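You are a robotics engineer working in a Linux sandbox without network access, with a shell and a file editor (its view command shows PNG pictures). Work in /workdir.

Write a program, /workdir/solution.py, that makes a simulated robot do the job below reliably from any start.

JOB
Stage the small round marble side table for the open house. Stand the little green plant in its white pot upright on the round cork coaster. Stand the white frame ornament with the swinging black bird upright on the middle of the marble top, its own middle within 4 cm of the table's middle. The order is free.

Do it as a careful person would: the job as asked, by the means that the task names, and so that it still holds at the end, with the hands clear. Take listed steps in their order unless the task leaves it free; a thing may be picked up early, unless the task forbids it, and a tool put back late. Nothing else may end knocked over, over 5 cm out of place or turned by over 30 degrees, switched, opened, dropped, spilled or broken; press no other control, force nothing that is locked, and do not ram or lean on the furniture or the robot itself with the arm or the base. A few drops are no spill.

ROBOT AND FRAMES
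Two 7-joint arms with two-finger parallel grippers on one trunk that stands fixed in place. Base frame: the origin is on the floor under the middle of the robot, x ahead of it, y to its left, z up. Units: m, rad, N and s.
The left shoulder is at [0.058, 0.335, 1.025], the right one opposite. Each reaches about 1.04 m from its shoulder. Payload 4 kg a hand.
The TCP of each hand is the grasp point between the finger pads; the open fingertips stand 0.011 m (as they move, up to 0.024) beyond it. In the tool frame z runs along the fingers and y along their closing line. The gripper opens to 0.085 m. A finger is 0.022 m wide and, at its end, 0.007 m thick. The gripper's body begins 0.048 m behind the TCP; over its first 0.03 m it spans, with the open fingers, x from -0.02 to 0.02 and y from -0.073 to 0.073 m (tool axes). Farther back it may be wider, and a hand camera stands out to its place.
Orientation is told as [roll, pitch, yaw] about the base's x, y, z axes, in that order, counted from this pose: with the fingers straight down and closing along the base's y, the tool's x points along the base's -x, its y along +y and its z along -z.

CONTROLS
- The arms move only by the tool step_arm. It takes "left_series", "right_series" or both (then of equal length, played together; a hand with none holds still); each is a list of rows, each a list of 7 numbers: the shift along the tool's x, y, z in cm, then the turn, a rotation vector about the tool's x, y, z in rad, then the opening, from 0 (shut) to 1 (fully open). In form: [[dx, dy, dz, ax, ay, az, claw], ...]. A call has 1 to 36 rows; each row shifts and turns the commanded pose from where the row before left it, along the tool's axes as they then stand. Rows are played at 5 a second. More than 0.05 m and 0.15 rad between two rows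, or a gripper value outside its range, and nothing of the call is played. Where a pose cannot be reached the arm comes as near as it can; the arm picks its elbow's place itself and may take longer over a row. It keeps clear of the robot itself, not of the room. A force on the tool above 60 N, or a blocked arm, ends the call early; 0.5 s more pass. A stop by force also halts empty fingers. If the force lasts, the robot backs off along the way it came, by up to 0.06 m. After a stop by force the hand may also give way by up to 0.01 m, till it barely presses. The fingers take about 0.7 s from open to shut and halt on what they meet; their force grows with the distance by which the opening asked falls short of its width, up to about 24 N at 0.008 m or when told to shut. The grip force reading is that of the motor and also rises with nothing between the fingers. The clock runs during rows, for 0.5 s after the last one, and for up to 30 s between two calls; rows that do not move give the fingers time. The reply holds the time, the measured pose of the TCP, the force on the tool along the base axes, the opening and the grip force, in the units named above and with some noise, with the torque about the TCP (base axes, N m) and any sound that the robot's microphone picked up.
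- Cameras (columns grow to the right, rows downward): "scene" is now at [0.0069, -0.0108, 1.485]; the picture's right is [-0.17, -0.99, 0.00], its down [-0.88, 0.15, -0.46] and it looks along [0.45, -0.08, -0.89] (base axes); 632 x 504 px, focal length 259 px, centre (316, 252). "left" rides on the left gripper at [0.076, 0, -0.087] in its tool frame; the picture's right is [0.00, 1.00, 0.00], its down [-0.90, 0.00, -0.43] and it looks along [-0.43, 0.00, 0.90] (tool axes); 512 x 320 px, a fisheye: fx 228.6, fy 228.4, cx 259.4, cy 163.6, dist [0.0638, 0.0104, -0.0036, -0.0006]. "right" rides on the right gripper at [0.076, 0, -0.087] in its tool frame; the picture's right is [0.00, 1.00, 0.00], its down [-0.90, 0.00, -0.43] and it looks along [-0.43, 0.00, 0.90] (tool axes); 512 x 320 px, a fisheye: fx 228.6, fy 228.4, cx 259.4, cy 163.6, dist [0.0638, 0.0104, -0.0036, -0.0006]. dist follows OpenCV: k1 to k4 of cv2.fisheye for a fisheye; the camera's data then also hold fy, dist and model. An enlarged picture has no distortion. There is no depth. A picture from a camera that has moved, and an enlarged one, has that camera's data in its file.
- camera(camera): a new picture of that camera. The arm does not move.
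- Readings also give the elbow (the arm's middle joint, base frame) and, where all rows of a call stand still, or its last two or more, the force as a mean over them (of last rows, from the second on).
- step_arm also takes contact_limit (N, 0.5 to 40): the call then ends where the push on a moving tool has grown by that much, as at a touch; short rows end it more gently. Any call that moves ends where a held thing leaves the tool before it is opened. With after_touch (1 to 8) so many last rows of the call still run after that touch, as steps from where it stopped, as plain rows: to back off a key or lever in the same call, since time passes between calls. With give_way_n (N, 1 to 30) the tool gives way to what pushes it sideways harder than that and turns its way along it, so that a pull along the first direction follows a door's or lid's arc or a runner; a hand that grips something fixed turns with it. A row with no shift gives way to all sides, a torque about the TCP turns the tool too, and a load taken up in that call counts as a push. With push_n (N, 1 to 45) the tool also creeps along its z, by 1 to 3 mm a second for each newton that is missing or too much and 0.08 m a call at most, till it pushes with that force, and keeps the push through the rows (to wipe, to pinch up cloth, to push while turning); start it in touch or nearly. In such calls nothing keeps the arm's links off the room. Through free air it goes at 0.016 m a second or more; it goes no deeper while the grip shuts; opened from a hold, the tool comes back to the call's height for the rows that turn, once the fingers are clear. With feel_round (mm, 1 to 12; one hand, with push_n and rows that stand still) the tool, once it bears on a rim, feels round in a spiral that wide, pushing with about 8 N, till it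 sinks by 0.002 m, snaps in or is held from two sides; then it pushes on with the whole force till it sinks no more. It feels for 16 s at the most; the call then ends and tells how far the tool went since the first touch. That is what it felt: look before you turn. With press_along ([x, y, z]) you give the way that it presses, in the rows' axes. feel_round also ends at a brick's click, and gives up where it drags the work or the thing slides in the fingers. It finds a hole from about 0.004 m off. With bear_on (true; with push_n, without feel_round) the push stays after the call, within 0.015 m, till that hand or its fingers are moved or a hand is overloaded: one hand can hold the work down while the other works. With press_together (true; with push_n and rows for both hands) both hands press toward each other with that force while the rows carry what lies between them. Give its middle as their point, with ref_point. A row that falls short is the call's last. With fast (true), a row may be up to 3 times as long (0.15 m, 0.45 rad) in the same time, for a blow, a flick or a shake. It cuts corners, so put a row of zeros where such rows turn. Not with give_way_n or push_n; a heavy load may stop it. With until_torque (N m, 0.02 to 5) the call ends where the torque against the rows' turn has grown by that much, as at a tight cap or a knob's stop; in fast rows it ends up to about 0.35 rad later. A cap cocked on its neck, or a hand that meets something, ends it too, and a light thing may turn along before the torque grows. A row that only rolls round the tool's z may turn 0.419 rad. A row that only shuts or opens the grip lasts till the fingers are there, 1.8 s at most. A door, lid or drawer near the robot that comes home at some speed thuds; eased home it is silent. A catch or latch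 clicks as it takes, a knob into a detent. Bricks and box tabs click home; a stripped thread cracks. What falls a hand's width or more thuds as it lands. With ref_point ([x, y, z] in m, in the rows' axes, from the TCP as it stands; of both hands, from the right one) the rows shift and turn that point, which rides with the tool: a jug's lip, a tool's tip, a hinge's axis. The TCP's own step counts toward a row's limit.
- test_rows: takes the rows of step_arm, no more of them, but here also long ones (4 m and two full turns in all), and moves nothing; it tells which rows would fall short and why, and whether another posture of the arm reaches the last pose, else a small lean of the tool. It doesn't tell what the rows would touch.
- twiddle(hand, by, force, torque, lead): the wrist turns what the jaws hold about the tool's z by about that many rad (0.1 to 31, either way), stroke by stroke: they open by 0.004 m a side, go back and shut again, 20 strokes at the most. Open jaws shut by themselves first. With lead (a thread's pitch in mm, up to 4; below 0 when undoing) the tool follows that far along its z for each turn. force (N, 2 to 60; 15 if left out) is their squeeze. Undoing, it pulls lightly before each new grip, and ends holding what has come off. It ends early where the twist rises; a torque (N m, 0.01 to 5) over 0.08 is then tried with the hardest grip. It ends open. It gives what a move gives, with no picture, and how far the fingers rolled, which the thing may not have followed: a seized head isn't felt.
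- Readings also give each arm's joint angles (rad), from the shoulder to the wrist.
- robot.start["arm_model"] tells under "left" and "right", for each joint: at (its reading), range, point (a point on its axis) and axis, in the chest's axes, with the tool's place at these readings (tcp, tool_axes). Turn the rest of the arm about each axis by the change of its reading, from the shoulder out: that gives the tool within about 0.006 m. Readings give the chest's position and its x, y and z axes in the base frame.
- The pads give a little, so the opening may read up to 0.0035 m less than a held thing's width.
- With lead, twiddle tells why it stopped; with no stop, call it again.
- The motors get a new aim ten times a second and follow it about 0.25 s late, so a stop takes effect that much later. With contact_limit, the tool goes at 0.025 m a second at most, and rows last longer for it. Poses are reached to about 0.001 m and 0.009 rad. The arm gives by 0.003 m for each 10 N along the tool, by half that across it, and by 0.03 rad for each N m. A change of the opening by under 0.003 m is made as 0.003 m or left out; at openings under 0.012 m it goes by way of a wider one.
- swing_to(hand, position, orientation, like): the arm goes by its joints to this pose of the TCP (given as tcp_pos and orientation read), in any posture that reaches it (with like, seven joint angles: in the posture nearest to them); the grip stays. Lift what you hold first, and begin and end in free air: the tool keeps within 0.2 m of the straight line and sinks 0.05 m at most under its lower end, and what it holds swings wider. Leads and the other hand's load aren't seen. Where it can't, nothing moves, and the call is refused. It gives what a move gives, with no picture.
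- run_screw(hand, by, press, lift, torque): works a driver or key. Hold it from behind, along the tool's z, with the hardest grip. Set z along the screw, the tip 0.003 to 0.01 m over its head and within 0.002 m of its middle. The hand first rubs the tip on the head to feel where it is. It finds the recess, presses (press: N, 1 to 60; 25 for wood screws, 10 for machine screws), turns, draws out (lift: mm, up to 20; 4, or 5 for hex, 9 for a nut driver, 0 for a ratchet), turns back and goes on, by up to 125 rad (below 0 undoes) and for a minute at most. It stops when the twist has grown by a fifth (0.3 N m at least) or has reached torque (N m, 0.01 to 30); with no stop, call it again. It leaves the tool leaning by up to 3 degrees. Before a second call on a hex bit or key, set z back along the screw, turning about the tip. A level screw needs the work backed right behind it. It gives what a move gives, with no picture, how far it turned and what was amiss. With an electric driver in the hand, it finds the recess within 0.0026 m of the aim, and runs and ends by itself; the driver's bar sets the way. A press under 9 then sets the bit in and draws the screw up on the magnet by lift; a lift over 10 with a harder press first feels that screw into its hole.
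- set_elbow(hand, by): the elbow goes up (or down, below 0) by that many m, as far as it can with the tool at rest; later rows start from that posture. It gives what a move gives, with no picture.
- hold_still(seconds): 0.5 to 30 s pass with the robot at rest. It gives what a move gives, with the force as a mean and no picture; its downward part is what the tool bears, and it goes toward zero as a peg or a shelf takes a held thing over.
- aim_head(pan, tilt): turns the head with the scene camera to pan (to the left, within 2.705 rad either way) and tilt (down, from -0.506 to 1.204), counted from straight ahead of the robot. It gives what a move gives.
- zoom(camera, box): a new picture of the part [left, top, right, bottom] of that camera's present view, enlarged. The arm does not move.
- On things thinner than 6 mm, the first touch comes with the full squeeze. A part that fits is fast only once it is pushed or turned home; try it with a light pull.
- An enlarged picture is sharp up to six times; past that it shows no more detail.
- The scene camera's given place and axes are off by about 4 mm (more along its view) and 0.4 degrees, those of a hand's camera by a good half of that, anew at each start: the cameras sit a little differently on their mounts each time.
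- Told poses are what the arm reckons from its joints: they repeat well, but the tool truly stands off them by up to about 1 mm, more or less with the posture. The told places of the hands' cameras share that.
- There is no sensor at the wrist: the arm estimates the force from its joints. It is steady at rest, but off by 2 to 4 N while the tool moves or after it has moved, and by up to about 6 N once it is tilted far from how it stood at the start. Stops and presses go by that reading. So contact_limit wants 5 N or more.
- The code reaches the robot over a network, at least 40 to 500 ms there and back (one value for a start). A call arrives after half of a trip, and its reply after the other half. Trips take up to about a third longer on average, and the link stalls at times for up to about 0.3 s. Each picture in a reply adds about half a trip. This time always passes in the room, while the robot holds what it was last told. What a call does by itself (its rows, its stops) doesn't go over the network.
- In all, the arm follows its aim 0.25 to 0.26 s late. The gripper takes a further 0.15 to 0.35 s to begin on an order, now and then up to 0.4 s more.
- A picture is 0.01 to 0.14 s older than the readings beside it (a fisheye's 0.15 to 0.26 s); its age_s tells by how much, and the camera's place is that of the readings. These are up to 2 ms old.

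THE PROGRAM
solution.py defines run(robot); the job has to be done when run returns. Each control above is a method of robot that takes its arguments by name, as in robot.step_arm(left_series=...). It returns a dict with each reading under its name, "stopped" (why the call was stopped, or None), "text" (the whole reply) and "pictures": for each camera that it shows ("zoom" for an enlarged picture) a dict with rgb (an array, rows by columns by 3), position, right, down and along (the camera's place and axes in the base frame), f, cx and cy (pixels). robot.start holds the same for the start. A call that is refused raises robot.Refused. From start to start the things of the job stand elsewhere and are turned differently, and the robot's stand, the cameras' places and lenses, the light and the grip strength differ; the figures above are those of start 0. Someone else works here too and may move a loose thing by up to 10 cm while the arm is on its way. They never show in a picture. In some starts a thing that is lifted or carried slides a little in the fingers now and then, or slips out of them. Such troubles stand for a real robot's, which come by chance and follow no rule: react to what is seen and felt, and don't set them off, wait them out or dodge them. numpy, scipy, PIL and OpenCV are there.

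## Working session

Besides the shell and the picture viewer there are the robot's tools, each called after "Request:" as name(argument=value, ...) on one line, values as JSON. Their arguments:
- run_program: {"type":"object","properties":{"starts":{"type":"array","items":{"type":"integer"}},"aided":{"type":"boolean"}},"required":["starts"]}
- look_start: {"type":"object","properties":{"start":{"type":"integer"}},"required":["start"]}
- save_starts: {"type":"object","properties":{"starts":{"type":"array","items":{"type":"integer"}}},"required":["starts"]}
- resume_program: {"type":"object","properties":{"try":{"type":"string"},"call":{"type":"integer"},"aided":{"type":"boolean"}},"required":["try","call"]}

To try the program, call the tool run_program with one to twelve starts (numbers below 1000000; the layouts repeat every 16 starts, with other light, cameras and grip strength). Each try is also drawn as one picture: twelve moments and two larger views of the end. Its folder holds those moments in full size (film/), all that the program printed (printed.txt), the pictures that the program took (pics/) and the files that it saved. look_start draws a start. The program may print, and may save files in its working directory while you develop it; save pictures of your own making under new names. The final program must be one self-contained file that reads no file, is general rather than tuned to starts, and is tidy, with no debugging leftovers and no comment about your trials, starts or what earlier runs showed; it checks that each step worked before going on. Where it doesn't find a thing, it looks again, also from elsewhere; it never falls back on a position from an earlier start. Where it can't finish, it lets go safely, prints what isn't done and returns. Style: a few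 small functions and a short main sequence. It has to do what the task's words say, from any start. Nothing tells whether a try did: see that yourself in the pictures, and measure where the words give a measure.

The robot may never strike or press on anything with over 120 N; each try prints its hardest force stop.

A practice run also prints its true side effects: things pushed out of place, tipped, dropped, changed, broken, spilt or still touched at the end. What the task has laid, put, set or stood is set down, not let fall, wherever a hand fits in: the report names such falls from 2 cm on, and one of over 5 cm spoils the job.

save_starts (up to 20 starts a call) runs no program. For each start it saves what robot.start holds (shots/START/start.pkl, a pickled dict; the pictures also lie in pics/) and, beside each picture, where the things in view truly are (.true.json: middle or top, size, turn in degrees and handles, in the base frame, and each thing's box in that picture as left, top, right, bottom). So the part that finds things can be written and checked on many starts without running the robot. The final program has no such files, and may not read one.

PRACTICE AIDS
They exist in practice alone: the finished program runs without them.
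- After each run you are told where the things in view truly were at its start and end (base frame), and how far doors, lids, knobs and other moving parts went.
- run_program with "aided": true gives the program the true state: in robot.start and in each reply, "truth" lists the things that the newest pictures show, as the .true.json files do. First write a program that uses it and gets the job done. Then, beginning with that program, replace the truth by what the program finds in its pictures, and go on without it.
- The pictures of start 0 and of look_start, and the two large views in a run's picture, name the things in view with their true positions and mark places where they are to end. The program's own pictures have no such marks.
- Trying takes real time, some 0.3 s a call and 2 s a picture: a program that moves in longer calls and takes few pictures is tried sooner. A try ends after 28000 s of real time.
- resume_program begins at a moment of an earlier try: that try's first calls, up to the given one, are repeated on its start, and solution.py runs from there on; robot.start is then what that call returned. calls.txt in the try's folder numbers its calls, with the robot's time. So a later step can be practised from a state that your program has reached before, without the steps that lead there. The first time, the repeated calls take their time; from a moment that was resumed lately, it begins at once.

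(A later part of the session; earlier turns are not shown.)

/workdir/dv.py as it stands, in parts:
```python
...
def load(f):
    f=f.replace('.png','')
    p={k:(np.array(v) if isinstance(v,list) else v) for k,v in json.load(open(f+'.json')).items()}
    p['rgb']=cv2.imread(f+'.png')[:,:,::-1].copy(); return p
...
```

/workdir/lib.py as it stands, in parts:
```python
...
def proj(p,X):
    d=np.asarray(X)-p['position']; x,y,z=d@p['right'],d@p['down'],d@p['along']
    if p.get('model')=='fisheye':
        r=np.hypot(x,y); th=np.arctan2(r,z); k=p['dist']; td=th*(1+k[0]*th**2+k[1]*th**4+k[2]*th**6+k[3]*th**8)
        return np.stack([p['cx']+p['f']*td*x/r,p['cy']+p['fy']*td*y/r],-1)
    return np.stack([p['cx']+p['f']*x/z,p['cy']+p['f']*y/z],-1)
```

```bash
cd /workdir; cat > unwrap.py <<'E'
import pickle,glob,numpy as np,cv2
from lib import proj
def green(rgb):
    r,g,b=rgb.astype(np.float32).transpose(2,0,1)+6
    return ((g>r*1.08)&(g>b*1.3)).astype(np.float32)
az=np.radians(np.arange(-180,180,1.)); zs=np.arange(.11,-.001,-.001)
rows=[]
for R in (.056,.061,.066):
  acc=np.zeros((len(zs),360)); cnt=np.zeros(360)
  for f in glob.glob('runs/01[46]_*/log.pkl'):
    for e in pickle.load(open(f,'rb')):
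        if e['tag']!='standoff' or e['truth']['pt']['tilt']>0 or '016' in f: continue
        c=e['truth']['plant']; yaw=np.radians(e['truth']['pt']['yaw'])
        d=np.stack([np.cos(az+yaw),np.sin(az+yaw),0*az],-1)
        X=c*[1,1,0]+R*d[None]+(.53+zs)[:,None,None]*[0,0,1]
        for v in e['views'].values():
            w=v['position']-c; w[2]=0; w/=np.linalg.norm(w); ok=d@w>np.cos(np.radians(45))
            uv=proj(v,X).astype(np.float32); g=cv2.remap(green(v['rgb']),uv[...,0],uv[...,1],cv2.INTER_LINEAR)
            acc+=g*ok; cnt+=ok
  im=(255*acc/np.maximum(cnt,1)).astype(np.uint8); im=cv2.cvtColor(cv2.resize(im,None,fx=4,fy=3),cv2.COLOR_GRAY2BGR)
  im[:,np.repeat(cnt==0,4)]=(80,0,0)
  for a in range(-180,180,30): cv2.line(im,((a+180)*4,0),((a+180)*4,333),(0,0,160)); cv2.putText(im,str(a),((a+180)*4+2,328),0,.45,(0,255,255))
  for z in (20,40,60,80): cv2.line(im,(0,(110-z)*3),(1440,(110-z)*3),(0,110,0)); cv2.putText(im,str(z),(2,(110-z)*3),0,.45,(0,255,255))
  rows.append(im)
cv2.imwrite('m.png',np.vstack(rows))
E
python unwrap.py
```

```text
(no output)
```

View /workdir/m.png

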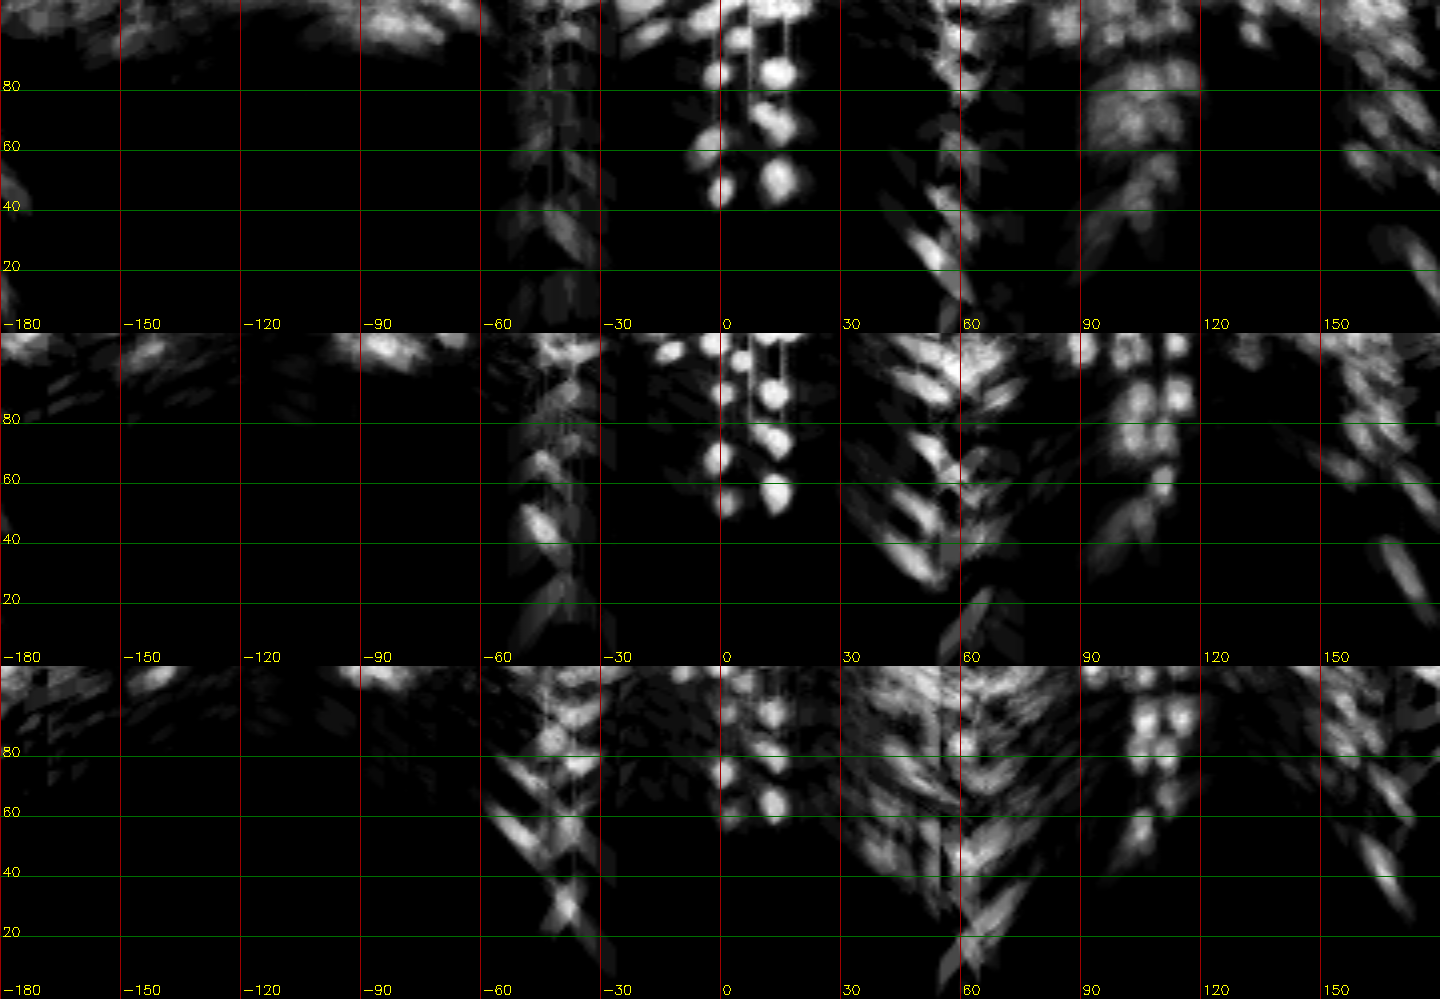

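```bash
cd /workdir; cat > carve.py <<'E'
import pickle,glob,numpy as np,cv2
from lib import proj
def green(rgb):
    r,g,b=rgb.astype(np.float32).transpose(2,0,1)+4
    return cv2.GaussianBlur(((g>r*1.05)&(g>b*1.25)).astype(np.float32),(0,0),1.2)
az=np.radians(np.arange(-180,180,1.5)); zs=np.arange(.152,.004,-.002); rs=np.arange(.048,.075,.002)
Z,A,R=np.meshgrid(zs,az,rs,indexing='ij')
acc=np.zeros(Z.shape); cnt=np.zeros(Z.shape); seen=set()
for f in glob.glob('runs/01[146]_*/log.pkl'):
    for e in pickle.load(open(f,'rb')):
        if e['tag']!='standoff' or e['truth']['pt']['tilt']>0: continue
        c=e['truth']['plant']; yaw=np.radians(e['truth']['pt']['yaw'])
        d=np.stack([np.cos(A+yaw),np.sin(A+yaw),0*A],-1)
        X=c*[1,1,0]+R[...,None]*d+(.53+Z)[...,None]*[0,0,1]
        for k,v in e['views'].items():
            if k=='scene': continue
            w=v['position']-c; w[2]=0; w/=np.linalg.norm(w); key=(round(np.degrees(np.arctan2(w[1],w[0])-yaw)%360/6),round(v['position'][2]/.02))
            if key in seen: continue
            seen.add(key)
            ok=d@w>np.cos(np.radians(80))
            uv=proj(v,X).astype(np.float32).reshape(len(zs),-1,2); g=cv2.remap(green(v['rgb']),uv[...,0],uv[...,1],cv2.INTER_LINEAR).reshape(Z.shape)
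            ok&=((uv[...,1]>2)&(uv[...,1]<200)).reshape(Z.shape)
            acc+=g*ok; cnt+=ok
F=acc/np.maximum(cnt,3); np.savez('carve.npz',F=F,zs=zs,az=az,rs=rs); print(len(seen))
im=cv2.resize((255*F.max(2)).astype(np.uint8),None,fx=6,fy=6); im=cv2.cvtColor(im,cv2.COLOR_GRAY2BGR)
for a in range(-180,180,30): cv2.line(im,((a+180)*4+3,0),((a+180)*4+3,600),(0,0,160)); cv2.putText(im,str(a),((a+180)*4+4,438),0,.45,(0,255,255))
for z in (20,40,60,80,100): cv2.line(im,(0,(152-z)*3+3),(1440,(152-z)*3+3),(0,110,0)); cv2.putText(im,str(z),(2,(152-z)*3),0,.45,(0,255,255))
rows=[im]
for lo,hi in((.06,.09),(.045,.06),(.01,.045)):
    m=(zs>=lo)&(zs<hi); t=cv2.cvtColor(cv2.resize((255*F[m].max(0).T[::-1]).astype(np.uint8),None,fx=6,fy=8),cv2.COLOR_GRAY2BGR)
    for r in(50,60,70): cv2.putText(t,str(r),(2,(74-r)*4+8),0,.45,(0,255,255))
    t[0]=255; rows.append(t)
cv2.imwrite('m.png',np.vstack(rows))
E
python carve.py
```

```text
111
```

View /workdir/m.png

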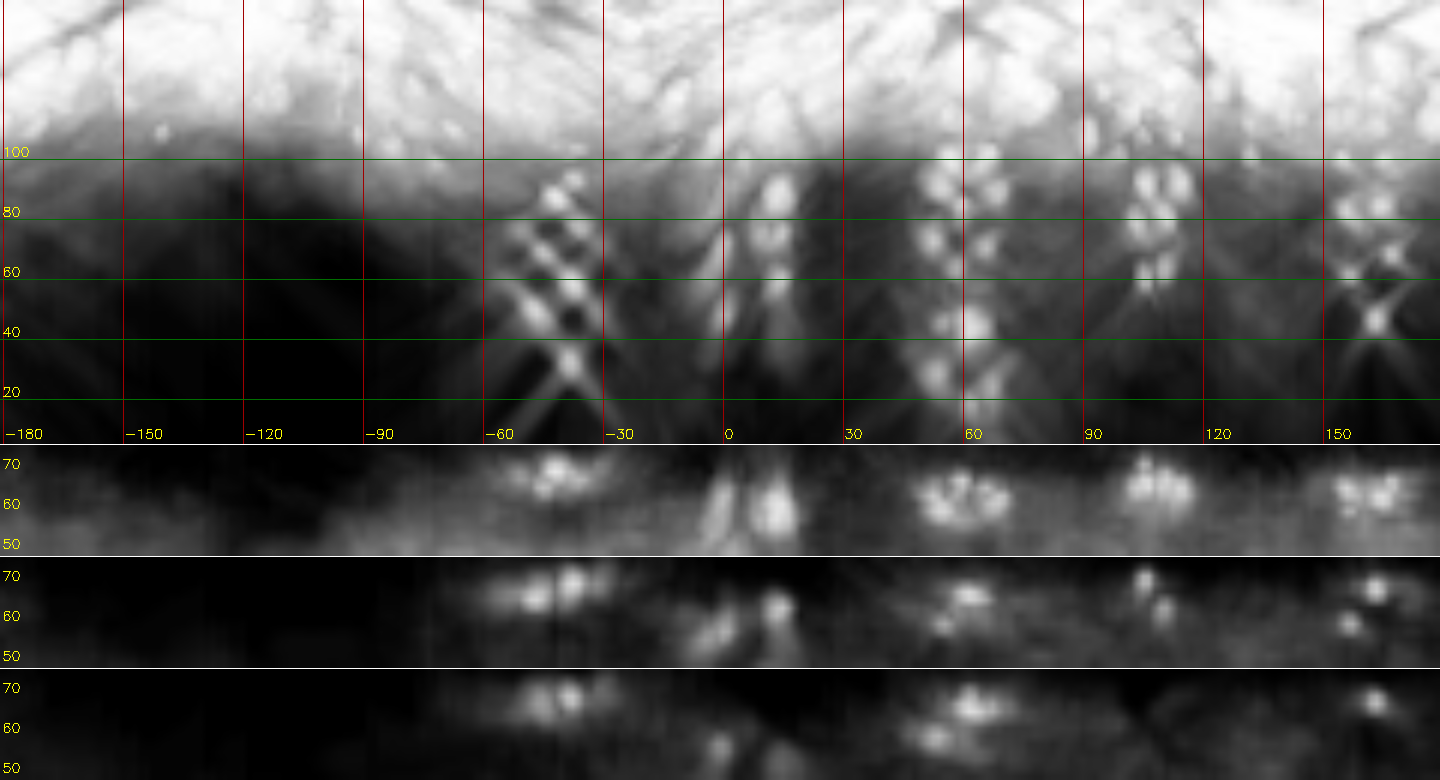

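```bash
cd /workdir; ls; cat src/a_head.py src/c_plan.py
```

```text
a.txt
b.txt
carve.npz
carve.py
dv.py
kin.py
lib.py
m.png
mont.py
pics
plan_only.py
runs
shots
sol_011.py
solution.py
src
start0
tab.py
tplan.py
tru.py
tspread.py
tspread2.py
unwrap.py
"""Stage the marble side table: the plant onto the coaster, the ornament onto the middle.

The pot is wider than the jaws, so both hands cradle it between their half-open fingers.
The ornament is taken by its top bar.  Both are carried just above the marble.
A place on the table is an array (x, y, angle) in the base frame.
"""
import cv2
import numpy as np
from scipy.spatial.transform import Rotation

# The things, in m.
TOP, TABLE_R, TABLE_THICK = 0.53, 0.21, 0.02
COASTER_R, COASTER_H = 0.05, 0.006
POT_FOOT_R, POT_R, POT_H, CROWN_R, CROWN_H = 0.0445, 0.047, 0.102, 0.068, 0.125
BAR_H, BAR_R, POST = 0.251, 0.006, 0.075
BASE = np.array([0.085, 0.032])
MIDDLE_LIMIT = 0.04
# The armchair's armrest next to the table, as a sloping rod counted from the marble's middle.
ARMREST, ARMREST_R = np.array([[-0.13, -0.347, -0.008], [0.3, -0.165, 0.13]]), 0.068

# The robot.
HANDS = {"left": 1, "right": -1}
UP = np.array([0.0, 0.0, 1.0])
FINGERS_DOWN = np.diag([-1.0, 1.0, -1.0])
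WRIST, REACH_NEAR, REACH_FAR = 0.31, 0.255, 0.723
SIDE_POSTURE = [-0.5, 1.2, -0.6, 1.8, 0.8, -0.8, 1.6]
TOP_POSTURE = [-0.2, 0.8, -0.7, 1.4, 0.55, 1.1, -0.7]
HAND_BALLS = np.array(  # x, y, z in the tool frame, radius
    [[0, y * s, z, r] for s in (1, -1) for y, z, r in
     [(0.037, 0.005, 0.015), (0.046, -0.03, 0.02), (0.05, -0.062, 0.024)]]
    + [[0, 0, -z, 0.046] for z in (0.11, 0.16, 0.21, 0.26, WRIST)]
    + [[0.076, 0, -0.095, 0.03], [0.055, 0, -0.17, 0.045]])

# The holds.
SPREADS, PITCH = np.radians([84, 78, 72, 66]), np.radians(32)
CRADLE_CLAW, CRADLE_R, CRADLE_H, CRADLE_FORCE = 0.72, 0.055, 0.033, 15
STAND_OFF, ABOVE = 0.05, 0.28
LIFT = 0.018


class Trouble(Exception):
    """A step did not work; the hands are to let go and the job is to be looked at anew."""


# ---------------------------------------------------------------- geometry

def unit(v):
    return v / np.linalg.norm(v, axis=-1, keepdims=True)


def heading(angle):
    return np.stack([np.cos(angle), np.sin(angle), np.zeros_like(angle)], -1)


def on_table(place, height=0.0):
    return np.asarray(place)[..., :3] * [1, 1, 0] + (TOP + height) * UP


def apart(a, b):
    return np.linalg.norm(a[..., :2] - b[..., :2], axis=-1)


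def turned(place, points):
    """Points (m, 3) of a thing's own frame, for the thing standing at places (..., 3)."""
    angle = place[..., 2, None]
    return (on_table(place)[..., None, :] + points[:, :1] * heading(angle)
            + points[:, 1:2] * heading(angle + np.pi / 2) + points[:, 2:3] * UP)


def tool_axes(z, x):
    z = unit(z)
    x = unit(x - z * (x @ z))
    return np.column_stack([x, np.cross(z, x), z])


def pose_at(place, grip):
    """The tool's pose for a grip that is given in the frame of the thing at that place."""
    position, axes = grip
    return turned(place, position[None])[0], Rotation.from_rotvec(place[2] * UP).as_matrix() @ axes


def grid(*axes):
    return np.stack(np.meshgrid(*axes, indexing="ij"), -1).reshape(-1, len(axes))


# ---------------------------------------------------------------- planning

def cradle_grip(hand, spread, back=0.0, rise=0.0):
    """One hand's pose on the pot; the place's angle is the direction midway between the hands."""
    way, pitch = heading(-HANDS[hand] * spread), PITCH + rise
    axes = tool_axes(way * np.cos(pitch) - UP * np.sin(pitch), UP)
    return -(CRADLE_R + back) * way + (CRADLE_H + rise) * UP, axes


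def bar_grip(hand, ornament, lean):
    """The pose on the top bar, leaning away from the shoulder, with the camera on the far side."""
    dx, dy, _ = on_table(ornament) - shoulder(hand)
    away = heading(np.arctan2(dy, dx) - ornament[2])
    z = away * np.sin(lean) - UP * np.cos(lean)
    return BAR_H * UP, tool_axes(z, np.array([np.copysign(1.0, away[0]), 0, 0]))


def shoulder(hand):
    return np.array([0.058, 0.335 * HANDS[hand], 1.025])


def hand_balls(places, grip):
    return turned(places, grip[0] + HAND_BALLS[:, :3] @ grip[1].T)


def frame_distance(points, ornament):
    """Distance of points from the upright sheet that the ornament's frame spans."""
    d = points - on_table(ornament)
    along = np.abs((d * heading(ornament[..., 2])).sum(-1))
    across = (d * heading(ornament[..., 2] + np.pi / 2)).sum(-1)
    return np.sqrt(np.maximum(along - POST, 0) ** 2 + across ** 2 + np.maximum(d[..., 2] - BAR_H, 0) ** 2)


def reach_room(places, hand, grip):
    """How far the wrist is from both ends of the arm's reach and from the robot's own trunk."""
    wrist = turned(places, (grip[0] - WRIST * grip[1][:, 2])[None])[..., 0, :]
    reach = np.linalg.norm(wrist - shoulder(hand), axis=-1)
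    return np.minimum.reduce([REACH_FAR - reach, reach - REACH_NEAR, wrist[..., 0] - 0.19])


def armrest_distance(points, table):
    front, back = on_table(table) + ARMREST
    part = np.clip((points - front) @ (back - front) / np.sum((back - front) ** 2), 0, 1)
    return np.linalg.norm(points - front - part[..., None] * (back - front), axis=-1) - ARMREST_R


def cradle_room(places, table, ornament, *stance):
    """The least clearance of the two hands round a pot at these places."""
    rooms = []
    for hand in HANDS:
        grip = cradle_grip(hand, *stance)
        balls = hand_balls(places, grip)
        room = np.minimum(frame_distance(balls, ornament) - 0.015, armrest_distance(balls, table))
        rooms += [(room - HAND_BALLS[:, 3]).min(-1), reach_room(places, hand, grip)]
    return np.minimum.reduce(rooms)


def plant_gap(plant, ornament):
    """Clearance between the ornament and the plant or its coaster."""
    return frame_distance(on_table(plant), ornament) - BASE[1] - COASTER_R


def base_room(places, table):
    """How far the corners of the ornament's base lie inside the table's rim."""
    corners = turned(places, grid([-1, 1], [-1, 1], [0]) * [*BASE, 0])
    return TABLE_R - apart(corners, table).max(-1)


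def strain(room):
    return 30 * np.maximum(1 - room / 0.03, 0) ** 2


def best_path(starts, start_cost, vias, goals, goal_cost, room_of):
    """The cheapest two-leg path, as its cost and its three corners; tight places cost more."""
    def legs(ends):
        span = vias[:, None] - ends
        places = ends + np.linspace(0, 1, 9)[:, None, None, None] * span
        return np.linalg.norm(span * [1, 1, 0.1], axis=-1) * (1 + strain(room_of(places)).mean(0))

    first, second = start_cost + legs(starts), goal_cost + legs(goals)
    total = first.min(1) + second.min(1)
    via = total.argmin()
    return total[via], np.array([starts[first[via].argmin()], vias[via], goals[second[via].argmin()]])


def along_path(path, step):
    """Places along a path, about that far apart, both ends included."""
    places = [path[:1]]
    for a, b in zip(path, path[1:]):
        n = int(np.ceil(np.linalg.norm((b - a) * [1, 1, 0.1]) / step))
        places.append(np.linspace(a, b, n + 1)[1:])
    return np.concatenate(places)


def table_places(table, radius, step, angles):
    span = np.arange(-radius, radius + step / 2, step)
    places = grid(table[0] + span, table[1] + span, angles)
    return places[apart(places, table) <= radius + 1e-6]


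def plant_path(things, ornament, spread):
    """The pot's way onto the coaster and its least clearance, with the ornament at that place."""
    table, plant, coaster = things["table"], things["plant"], things["coaster"]
    angles = np.radians(np.arange(-40, 31, 5))
    starts, goals = (grid(p[:1], p[1:2], angles) for p in (plant, coaster))
    slack = min(plant_gap(plant, ornament) - 0.01, plant_gap(coaster, ornament) - 0.01, 0)

    def room(places):
        return np.minimum(cradle_room(places, table, ornament, spread), plant_gap(places, ornament) - slack)

    def end_room(places):
        return np.minimum.reduce([room(places)] + [cradle_room(places, table, ornament, spread, STAND_OFF, rise)
                                                   for rise in np.linspace(0, ABOVE, 5)])

    def end_cost(places):
        return 0.1 * strain(end_room(places)) + 0.1 * np.abs(places[:, 2] + 0.15)

    vias = np.concatenate([table_places(table, 0.15, 0.03, angles[::3]), (starts + goals) / 2])
    _, path = best_path(starts, end_cost(starts), vias, goals, end_cost(goals), room)
    return path, min(room(along_path(path, 0.01)).min(), end_room(path[[0, -1]]).min())


def plan_plant(things):
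    """The widest spread of the hands that passes clear of everything, with its path; or None."""
    if plant_gap(things["coaster"], things["ornament"]) > -0.002:
        for spread in SPREADS:
            path, room = plant_path(things, things["ornament"], spread)
            if room > (0.008 if spread > SPREADS[-1] else -0.002):
                return spread, path
    return None


def plan_ornament(things, goals, goal_cost):
    """The hand, its grip and the path that bring the ornament to the best of these goals."""
    table, start = things["table"], things["ornament"]
    hand = min(HANDS, key=lambda h: apart(shoulder(h), start))
    vias = table_places(table, 0.15, 0.03, start[2] + np.radians(np.arange(-90, 91, 30)))
    plans = []
    for lean in np.radians([0, 15, 30, 45]):
        grip = bar_grip(hand, start, lean)

        def room(places):
            return np.minimum.reduce([plant_gap(things["plant"], places), plant_gap(things["coaster"], places),
                                      reach_room(places, hand, grip), base_room(places, table) + 0.03])

        cost = goal_cost + 0.1 * strain(room(goals)) + 0.05 * np.abs(goals[:, 2] - start[2])
        few = np.argsort(cost)[:25]
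        total, path = best_path(start[None], 0.1 * strain(room(start)), vias, goals[few], cost[few], room)
        plans.append((total + 0.15 * lean, path, grip, room(along_path(path, 0.01)) - min(room(start), 0)))
    _, path, grip, rooms = min(plans, key=lambda plan: plan[0])
    if rooms.min() < -0.004:
        raise Trouble("there is no free way for the ornament")
    return hand, grip, path


def middle_goals(things):
    turns = things["ornament"][2] + np.radians(np.arange(-100, 101, 4))
    goals = table_places(things["table"], 0.033, 0.003, turns)
    off = apart(goals, things["table"])
    return goals, 0.1 * strain(MIDDLE_LIMIT - off) + 5 * off


def parking_goals(things):
    """Places for the ornament, the cheaper the better they leave the plant's way free."""
    table = things["table"]
    goals = table_places(table, 0.18, 0.015, things["ornament"][2] + np.radians(np.arange(-90, 91, 15)))
    goals = goals[base_room(goals, table) > 0.008]
    way = along_path(plant_path(things, table + [9, 0, 0], SPREADS[-1])[0], 0.03)[:, None]
    room = plant_gap(way, goals)
    for back in (0, STAND_OFF):
        room = np.minimum(room, cradle_room(way, table, goals[:, None], SPREADS[-1], back))
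    return goals, 0.2 * strain(room.min(0) - 0.01)
```

```bash
cd /workdir; cat src/d_move.py src/e_exp3.py; cat src/e_aided.py
```

```text
# ---------------------------------------------------------------- moving

class Arms:
    """The robot with its newest readings."""

    def __init__(self, robot):
        self.robot, self.now = robot, robot.start
        self.claw = dict.fromkeys(HANDS, 1.0)

    def call(self, control, **arguments):
        try:
            self.now = getattr(self.robot, control)(**arguments)
        except self.robot.Refused as refusal:
            raise Trouble(f"{control} was refused: {refusal}") from None
        return self.now["stopped"]

    def pose(self, hand):
        turn = Rotation.from_euler("xyz", self.now[hand + "_orientation"]).as_matrix()
        return np.array(self.now[hand + "_tcp_pos"]), turn @ FINGERS_DOWN

    def play(self, series, **options):
        """Plays rows of six numbers for each hand; tells why they were stopped, if they were."""
        for i in range(0, len(next(iter(series.values()))), 36):
            rows = {hand + "_series": [[*map(float, row), self.claw[hand]] for row in rows[i:i + 36]]
                    for hand, rows in series.items()}
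            stopped = self.call("step_arm", **rows, **options)
            if stopped:
                return stopped
        return None

    def go(self, targets, step=0.03, **options):
        """Moves hands straight to poses, and checks that they came there."""
        ends = {hand: (self.pose(hand), target) for hand, target in targets.items()}
        n = 1 + int(max(max(np.linalg.norm(q - p) / step, Rotation.from_matrix(a.T @ b).magnitude() / 0.12)
                        for (p, a), (q, b) in ends.values()))
        series = {}
        for hand, ((p, a), (q, b)) in ends.items():
            turn = Rotation.from_matrix(a.T @ b).as_rotvec() / n
            series[hand] = [[*100 * (q - p) @ a @ Rotation.from_rotvec(i * turn).as_matrix() / n, *turn]
                            for i in range(n)]
        stopped = self.play(series, **options)
        for hand, (position, axes) in targets.items():
            p, a = self.pose(hand)
            if np.linalg.norm(p - position) > 0.008 or Rotation.from_matrix(a.T @ axes).magnitude() > 0.06:
                raise Trouble(f"the {hand} hand did not reach its place ({stopped or 'out of reach'})")

    def swing(self, hand, pose, like):
        angles = Rotation.from_matrix(pose[1] @ FINGERS_DOWN).as_euler("xyz")
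        self.call("swing_to", hand=hand, position=pose[0].tolist(), orientation=angles.tolist(), like=like)

    def set_claws(self, hands, claw):
        self.claw.update(dict.fromkeys(hands, claw))
        self.play({hand: np.zeros((3, 6)) for hand in hands})

    def carry(self, hands, steps, **options):
        """Moves what the hands hold by steps (dx, dy, dz, turn about the upright)."""
        series = {}
        for hand in hands:
            axes, series[hand] = self.pose(hand)[1], []
            for *shift, turn in steps:
                series[hand].append([*100 * np.array(shift) @ axes, *turn * UP @ axes])
                axes = Rotation.from_rotvec(turn * UP).as_matrix() @ axes
        return self.play(series, **options)


import pickle
LAST={}; LOG=[]
def truth(arms):
    t=arms.now.get('truth') or []
    for x in (t['things'] if isinstance(t,dict) else t):
        n=x['name']
        if n=='marble side table': LAST['table']=np.array([*(x.get('top') or x['centre'])[:2],0])
        if n=='potted succulent':
            a=np.radians(x['yaw']); LAST['plant']=np.array([*x['centre'][:2],0])+.002*heading(a)-.0043*heading(a+np.pi/2); LAST['pt']=x
        if n=='swing ornament': LAST['ornament']=np.array([*x['centre'][:2],np.radians(x['yaw'])]); LAST['ot']=x
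    return dict(LAST)
def lookout(hand,table):
    way=heading(-HANDS[hand]*np.radians(78))
    return on_table(table,.33)-.25*way, tool_axes(way*np.cos(.5)-UP*np.sin(.5),UP)
def rise(h,n): return np.tile([0,0,h/n,0],(n,1))
def snap(arms,tag):
    views={c:arms.robot.camera(camera=c)['pictures'][c] for c in HANDS}; t=truth(arms)
    LOG.append(dict(tag=tag,views=views,truth=t,poses={h:arms.pose(h) for h in HANDS}))
def state(arms):
    t=truth(arms); r=arms.now; p=t['pt']
    l,rr=arms.pose('left')[0],arms.pose('right')[0]; s=unit((l-rr)*[1,1,0]); q=(t['plant']-(l+rr)/2)*[1,1,0]
    return f"[gap{np.linalg.norm(l-rr)*1e3:4.0f} a{q@np.cross(s,UP)*1e3:3.0f} s{q@s*1e3:3.0f} z{(p['centre'][2]-.605)*1e3:3.0f} t{p['tilt']} F{r['left_grasp_force']:.0f},{r['right_grasp_force']:.0f}{' STOP '+r['stopped'][:60] if r['stopped'] else ''}]"
def run(robot):
    global CRADLE_H,PITCH,CRADLE_R
    arms=Arms(robot); t=truth(arms); PITCH=np.radians(30); CRADLE_H=.03; CRADLE_R=.052; claw=.8
    def carry(steps,press):
        p,a=arms.pose('right'); pot=p+CRADLE_R*unit(a[:,2]*[1,1,0])
        return arms.carry(HANDS,steps,ref_point=((pot-p)@a).tolist(),**(dict(push_n=20,press_together=True) if press else {}))
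    def st():
        r=arms.now; return state(arms)[:-1]+' f%.0f,%.0f]'%(np.hypot(*r['left_contact_force'][:2]),np.hypot(*r['right_contact_force'][:2]))
    try:
        arms.go({h:(arms.pose(h)[0]*[1,1,0]+.97*UP,arms.pose(h)[1]) for h in HANDS})
        for h in HANDS:
            p,a=lookout(h,t['table']); arms.swing(h,(p+.09*UP,a),SIDE_POSTURE)
        arms.go({h:lookout(h,t['table']) for h in HANDS})
        arms.call('aim_head',pan=float(np.arctan2(t['table'][1],t['table'][0])),tilt=float(np.arctan2(.9,t['table'][0])))
        robot.camera(camera='scene')
        t=truth(arms); home=t['plant'].copy()
        first=True
        for mid,sp,press in [(m,s,c) for m,s in ((-25,74),(-12,84),(0,74),(-12,74)) for c in (0,1)]:
            t=truth(arms); place=t['plant']+[0,0,np.radians(mid)]; spread=np.radians(sp)
            if min(cradle_room(place,t['table'],t['ornament'],spread,b) for b in (0,STAND_OFF))<.006 or apart(place,t['table'])>.16 or t['pt']['tilt']>10: continue
            arms.claw.update(left=claw,right=claw)
            if first:
                for up in (.28,.2,.14,.1):
                    arms.go({h:pose_at(place,cradle_grip(h,spread,STAND_OFF,up)) for h in HANDS}); first=False
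                    place[:2]=truth(arms)['plant'][:2]
            arms.go({h:pose_at(place,cradle_grip(h,spread,STAND_OFF)) for h in HANDS},step=.02,contact_limit=12)
            place[:2]=truth(arms)['plant'][:2]; yaw=LAST['pt']['yaw']
            arms.go({h:(lambda p,a:(p+HANDS[h]*.02*heading(place[2]+np.pi/2),a))(*pose_at(place,cradle_grip(h,spread))) for h in HANDS},step=.008)
            az=[int((mid+180-HANDS[h]*sp+d-yaw+180)%360-180) for h in HANDS for d in (-48,48)]
            out=f"m{mid} s{sp} {'PRESS' if press else 'plain'} az{az} "
            s=carry(rise(0,10),1); out+=st()
            if not s: s=carry(rise(LIFT,6),press); out+=st()
            d=np.clip(home-truth(arms)['plant'],-.02,.02)
            if not s: s=carry([[-.005,0,0,.01]]*5,press); out+=st()
            if not s: s=carry([[.005+d[0]/5,d[1]/5,0,-.01]]*5,press); out+=st()
            dz=TOP+CRADLE_H-.001-arms.pose('right')[0][2]
            if not s: s=carry(rise(dz,6),press); out+=st()
            p0=truth(arms)['plant']
            tg={h:(arms.pose(h)[0]-STAND_OFF*unit(arms.pose(h)[1][:,2]*[1,1,0]),arms.pose(h)[1]) for h in HANDS}
            for k in range(3):
                try: arms.go(tg,step=.004); break
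                except Trouble as e: out+=' retry'
            print(out.replace('stopped in row ','r').replace(': the held thing left the tool;',''),'rel %.0f'%(1e3*apart(p0,truth(arms)['plant'])))
    except Trouble as e:
        print('TROUBLE',e,arms.now['text'][-300:])

import pickle, time
LAST={}; LOG=[]
def truth(arms):
    t=arms.now.get('truth') or []
    for x in (t['things'] if isinstance(t,dict) else t):
        n=x['name']
        if n=='marble side table': LAST['table']=np.array([*(x.get('top') or x['centre'])[:2],0])
        if n=='coaster': LAST['coaster']=np.array([*(x.get('top') or x['centre'])[:2],0])
        if n=='potted succulent':
            a=np.radians(x['yaw']); LAST['plant']=np.array([*x['centre'][:2],0])+.002*heading(a)-.0043*heading(a+np.pi/2); LAST['pt']=x
        if n=='swing ornament': LAST['ornament']=np.array([*x['centre'][:2],np.radians(x['yaw'])]); LAST['ot']=x
    return dict(LAST)
def project(view, points):
    d = points - view["position"]
    x, y, z = d @ view["right"], d @ view["down"], d @ view["along"]
    if view.get("model") == "fisheye":
        r = np.hypot(x, y) + 1e-9
        t = np.arctan2(r, z)
        scale = t * np.polyval([*view["dist"][::-1], 1], t * t) / r
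    else:
        scale = 1 / np.maximum(z, 1e-6)
    return np.stack([view["cx"] + view["f"] * x * scale, view["cy"] + view.get("fy", view["f"]) * y * scale], -1)
def look(arms,tag,cams=('scene','left','right')):
    views={}
    for c in cams:
        if c=='scene':
            u,v=project(LAST['sv'],on_table(LAST['table'],.08)); w=LAST['sv']['f']*.3
            r=arms.robot.zoom(camera='scene',box=[int(u-w*1.25),int(v-w),int(u+w*1.25),int(v+w)]); views[c]=r['pictures']['zoom']
        else:
            r=arms.robot.camera(camera=c); views[c]=r['pictures'][c]
    arms.call('hold_still',seconds=.5)
    t=truth(arms)
    LOG.append(dict(tag=tag,views=views,truth={k:v for k,v in t.items() if k!='sv'},poses={h:arms.pose(h) for h in HANDS}))
    return t
def show(arms,tag):
    t=truth(arms); r=arms.now; p,o=t['pt'],t['ot']
    l,rr=arms.pose('left')[0],arms.pose('right')[0]; s=unit((l-rr)*[1,1,0]); q=(t['plant']-(l+rr)/2)*[1,1,0]
    print(f"{tag:8s} t={r['time_s']:5.1f} fl={r['left_contact_force']} fr={r['right_contact_force']} w={r['left_gripper_width']:.4f},{r['right_gripper_width']:.4f} F={r['left_grasp_force']:.0f},{r['right_grasp_force']:.0f} hz={l[2]:.3f},{rr[2]:.3f}",
          f"gap={np.linalg.norm(l-rr):.4f} ahead={q@np.cross(s,UP):.4f} side={q@s:.4f} P={p['centre']} {p['tilt']} {p['yaw']} | O={o['centre']} {o['tilt']} {o['yaw']} C={t['coaster'][:2]}",(r['stopped'] or '')[:90])
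def lookout(hand,table):
    way=heading(-HANDS[hand]*np.radians(62))
    return on_table(table,.33)-.25*way, tool_axes(way*np.cos(.5)-UP*np.sin(.5),UP)
def steps_of(places):
    d=np.diff(places,axis=0); return np.column_stack([d[:,:2],np.zeros(len(d)),d[:,2]])
def rise(h,n): return np.tile([0,0,h/n,0],(n,1))
def do_plant(arms):
    for k in range(4):
        t=look(arms,'survey'); path,ok=plan_plant(t,t['ornament']); print('plan',ok,path.round(3).tolist())
        if not ok: return False
        arms.claw.update(left=CRADLE_CLAW,right=CRADLE_CLAW)
        arms.go({h:pose_at(path[0],cradle_grip(h,STAND_OFF,.24)) for h in HANDS}); show(arms,'above')
        t=look(arms,'above')
        if apart(t['plant'],path[0])<.01:
            arms.go({h:pose_at(path[0],cradle_grip(h,STAND_OFF)) for h in HANDS},step=.02); show(arms,'down')
            t=look(arms,'standoff')
            if apart(t['plant'],path[0])<.015: break
        print('MOVED')
        arms.go({h:(arms.pose(h)[0]*[1,1,0]+.85*UP,arms.pose(h)[1]) for h in HANDS})
        arms.go({h:lookout(h,t['table']) for h in HANDS})
    path[0,:2]=t['plant'][:2]
    arms.go({h:pose_at(path[0],cradle_grip(h,.003)) for h in HANDS},step=.008); show(arms,'in')
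    def carry(steps,tag):
        p,a=arms.pose('right'); pot=p+CRADLE_R*unit(a[:,2]*[1,1,0])
        s=arms.carry(HANDS,steps,push_n=CRADLE_FORCE,press_together=True,ref_point=((pot-p)@a).tolist()); show(arms,tag)
    carry(rise(0,5),'press'); look(arms,'pressed',('left','right'))
    carry(rise(LIFT,4),'up'); look(arms,'lifted')
    st=steps_of(along_path(path,.01)); n=len(st)//2
    carry(st[:n],'carry'); look(arms,'carry')
    carry(st[n:],'carry'); look(arms,'over',('left','right'))
    carry(rise(COASTER_H-LIFT-.001,5),'set')
    arms.set_claws(HANDS,.85); show(arms,'open')
    arms.go({h:(arms.pose(h)[0]-STAND_OFF*unit(arms.pose(h)[1][:,2]*[1,1,0]),arms.pose(h)[1]) for h in HANDS},step=.01); show(arms,'off')
    t=look(arms,'placed'); print('PLANT ERR',(t['plant']-t['coaster']).round(4))
    arms.go({h:(arms.pose(h)[0]*[1,1,0]+.85*UP,arms.pose(h)[1]) for h in HANDS})
    arms.go({h:lookout(h,t['table']) for h in HANDS}); show(arms,'lookout')
    return True
def do_orn(arms,goals_of):
    t=look(arms,'survey'); hand,grip,path=plan_ornament(t,*goals_of(t)); print('oplan',hand,grip[1][:,2].round(2),path.round(3).tolist())
    arms.set_claws([hand],1.0)
    def at(place,up): p,a=pose_at(place,grip); return p-up*a[:,2],a
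    p,a=arms.pose(hand); arms.go({hand:(p*[1,1,0]+.95*UP,a)})
    p,a=at(path[0],.06); arms.swing(hand,(p+.09*UP,a),TOP_POSTURE); print(arms.now[hand+'_joint angles'])
    for k in range(3):
        arms.go({hand:at(path[0],.06)}); show(arms,'hover')
        t=look(arms,'hover')
        if apart(t['ornament'],path[0])<.005: break
        print('MOVED'); hand,grip,path=plan_ornament(t,*goals_of(t))
    arms.go({hand:at(path[0],0)},step=.01); show(arms,'at')
    arms.set_claws([hand],0.); show(arms,'shut')
    arms.carry([hand],rise(LIFT,4)); show(arms,'up'); look(arms,'olifted')
    st=steps_of(along_path(path,.008)); n=len(st)//2
    if n: arms.carry([hand],st[:n]); show(arms,'carry')
    arms.carry([hand],st[n:]); show(arms,'carry'); print(arms.now[hand+'_joint angles']); look(arms,'oover')
    arms.carry([hand],rise(-LIFT-.002,10),contact_limit=6); show(arms,'set')
    arms.set_claws([hand],.6); show(arms,'open')
    p,a=arms.pose(hand); arms.go({hand:(p-.06*a[:,2],a)},step=.015); arms.go({hand:(p-.06*a[:,2]+.1*UP,a)})
    p,a=lookout(hand,t['table']); arms.swing(hand,(p+.09*UP,a),SIDE_POSTURE); arms.go({hand:(p,a)})
    t=look(arms,'final'); show(arms,'end'); print('ORN ERR',apart(t['ornament'],path[-1]).round(4),apart(t['ornament'],t['table']).round(4))
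def run(robot):
    arms=Arms(robot); t=truth(arms); show(arms,'start')
    try:
        arms.go({h:(arms.pose(h)[0]*[1,1,0]+.97*UP,arms.pose(h)[1]) for h in HANDS})
        for h in HANDS:
            p,a=lookout(h,t['table']); arms.swing(h,(p+.09*UP,a),SIDE_POSTURE)
        arms.go({h:lookout(h,t['table']) for h in HANDS})
        arms.call('aim_head',pan=float(np.arctan2(t['table'][1],t['table'][0])),tilt=float(np.arctan2(.9,t['table'][0])))
        LAST['sv']=robot.camera(camera='scene')['pictures']['scene']
        if not do_plant(arms):
            do_orn(arms,parking_goals); do_plant(arms)
        do_orn(arms,middle_goals)
    except Trouble as e:
        print('TROUBLE',e); show(arms,'trouble')
    pickle.dump(LOG,open('log.pkl','wb'))
```

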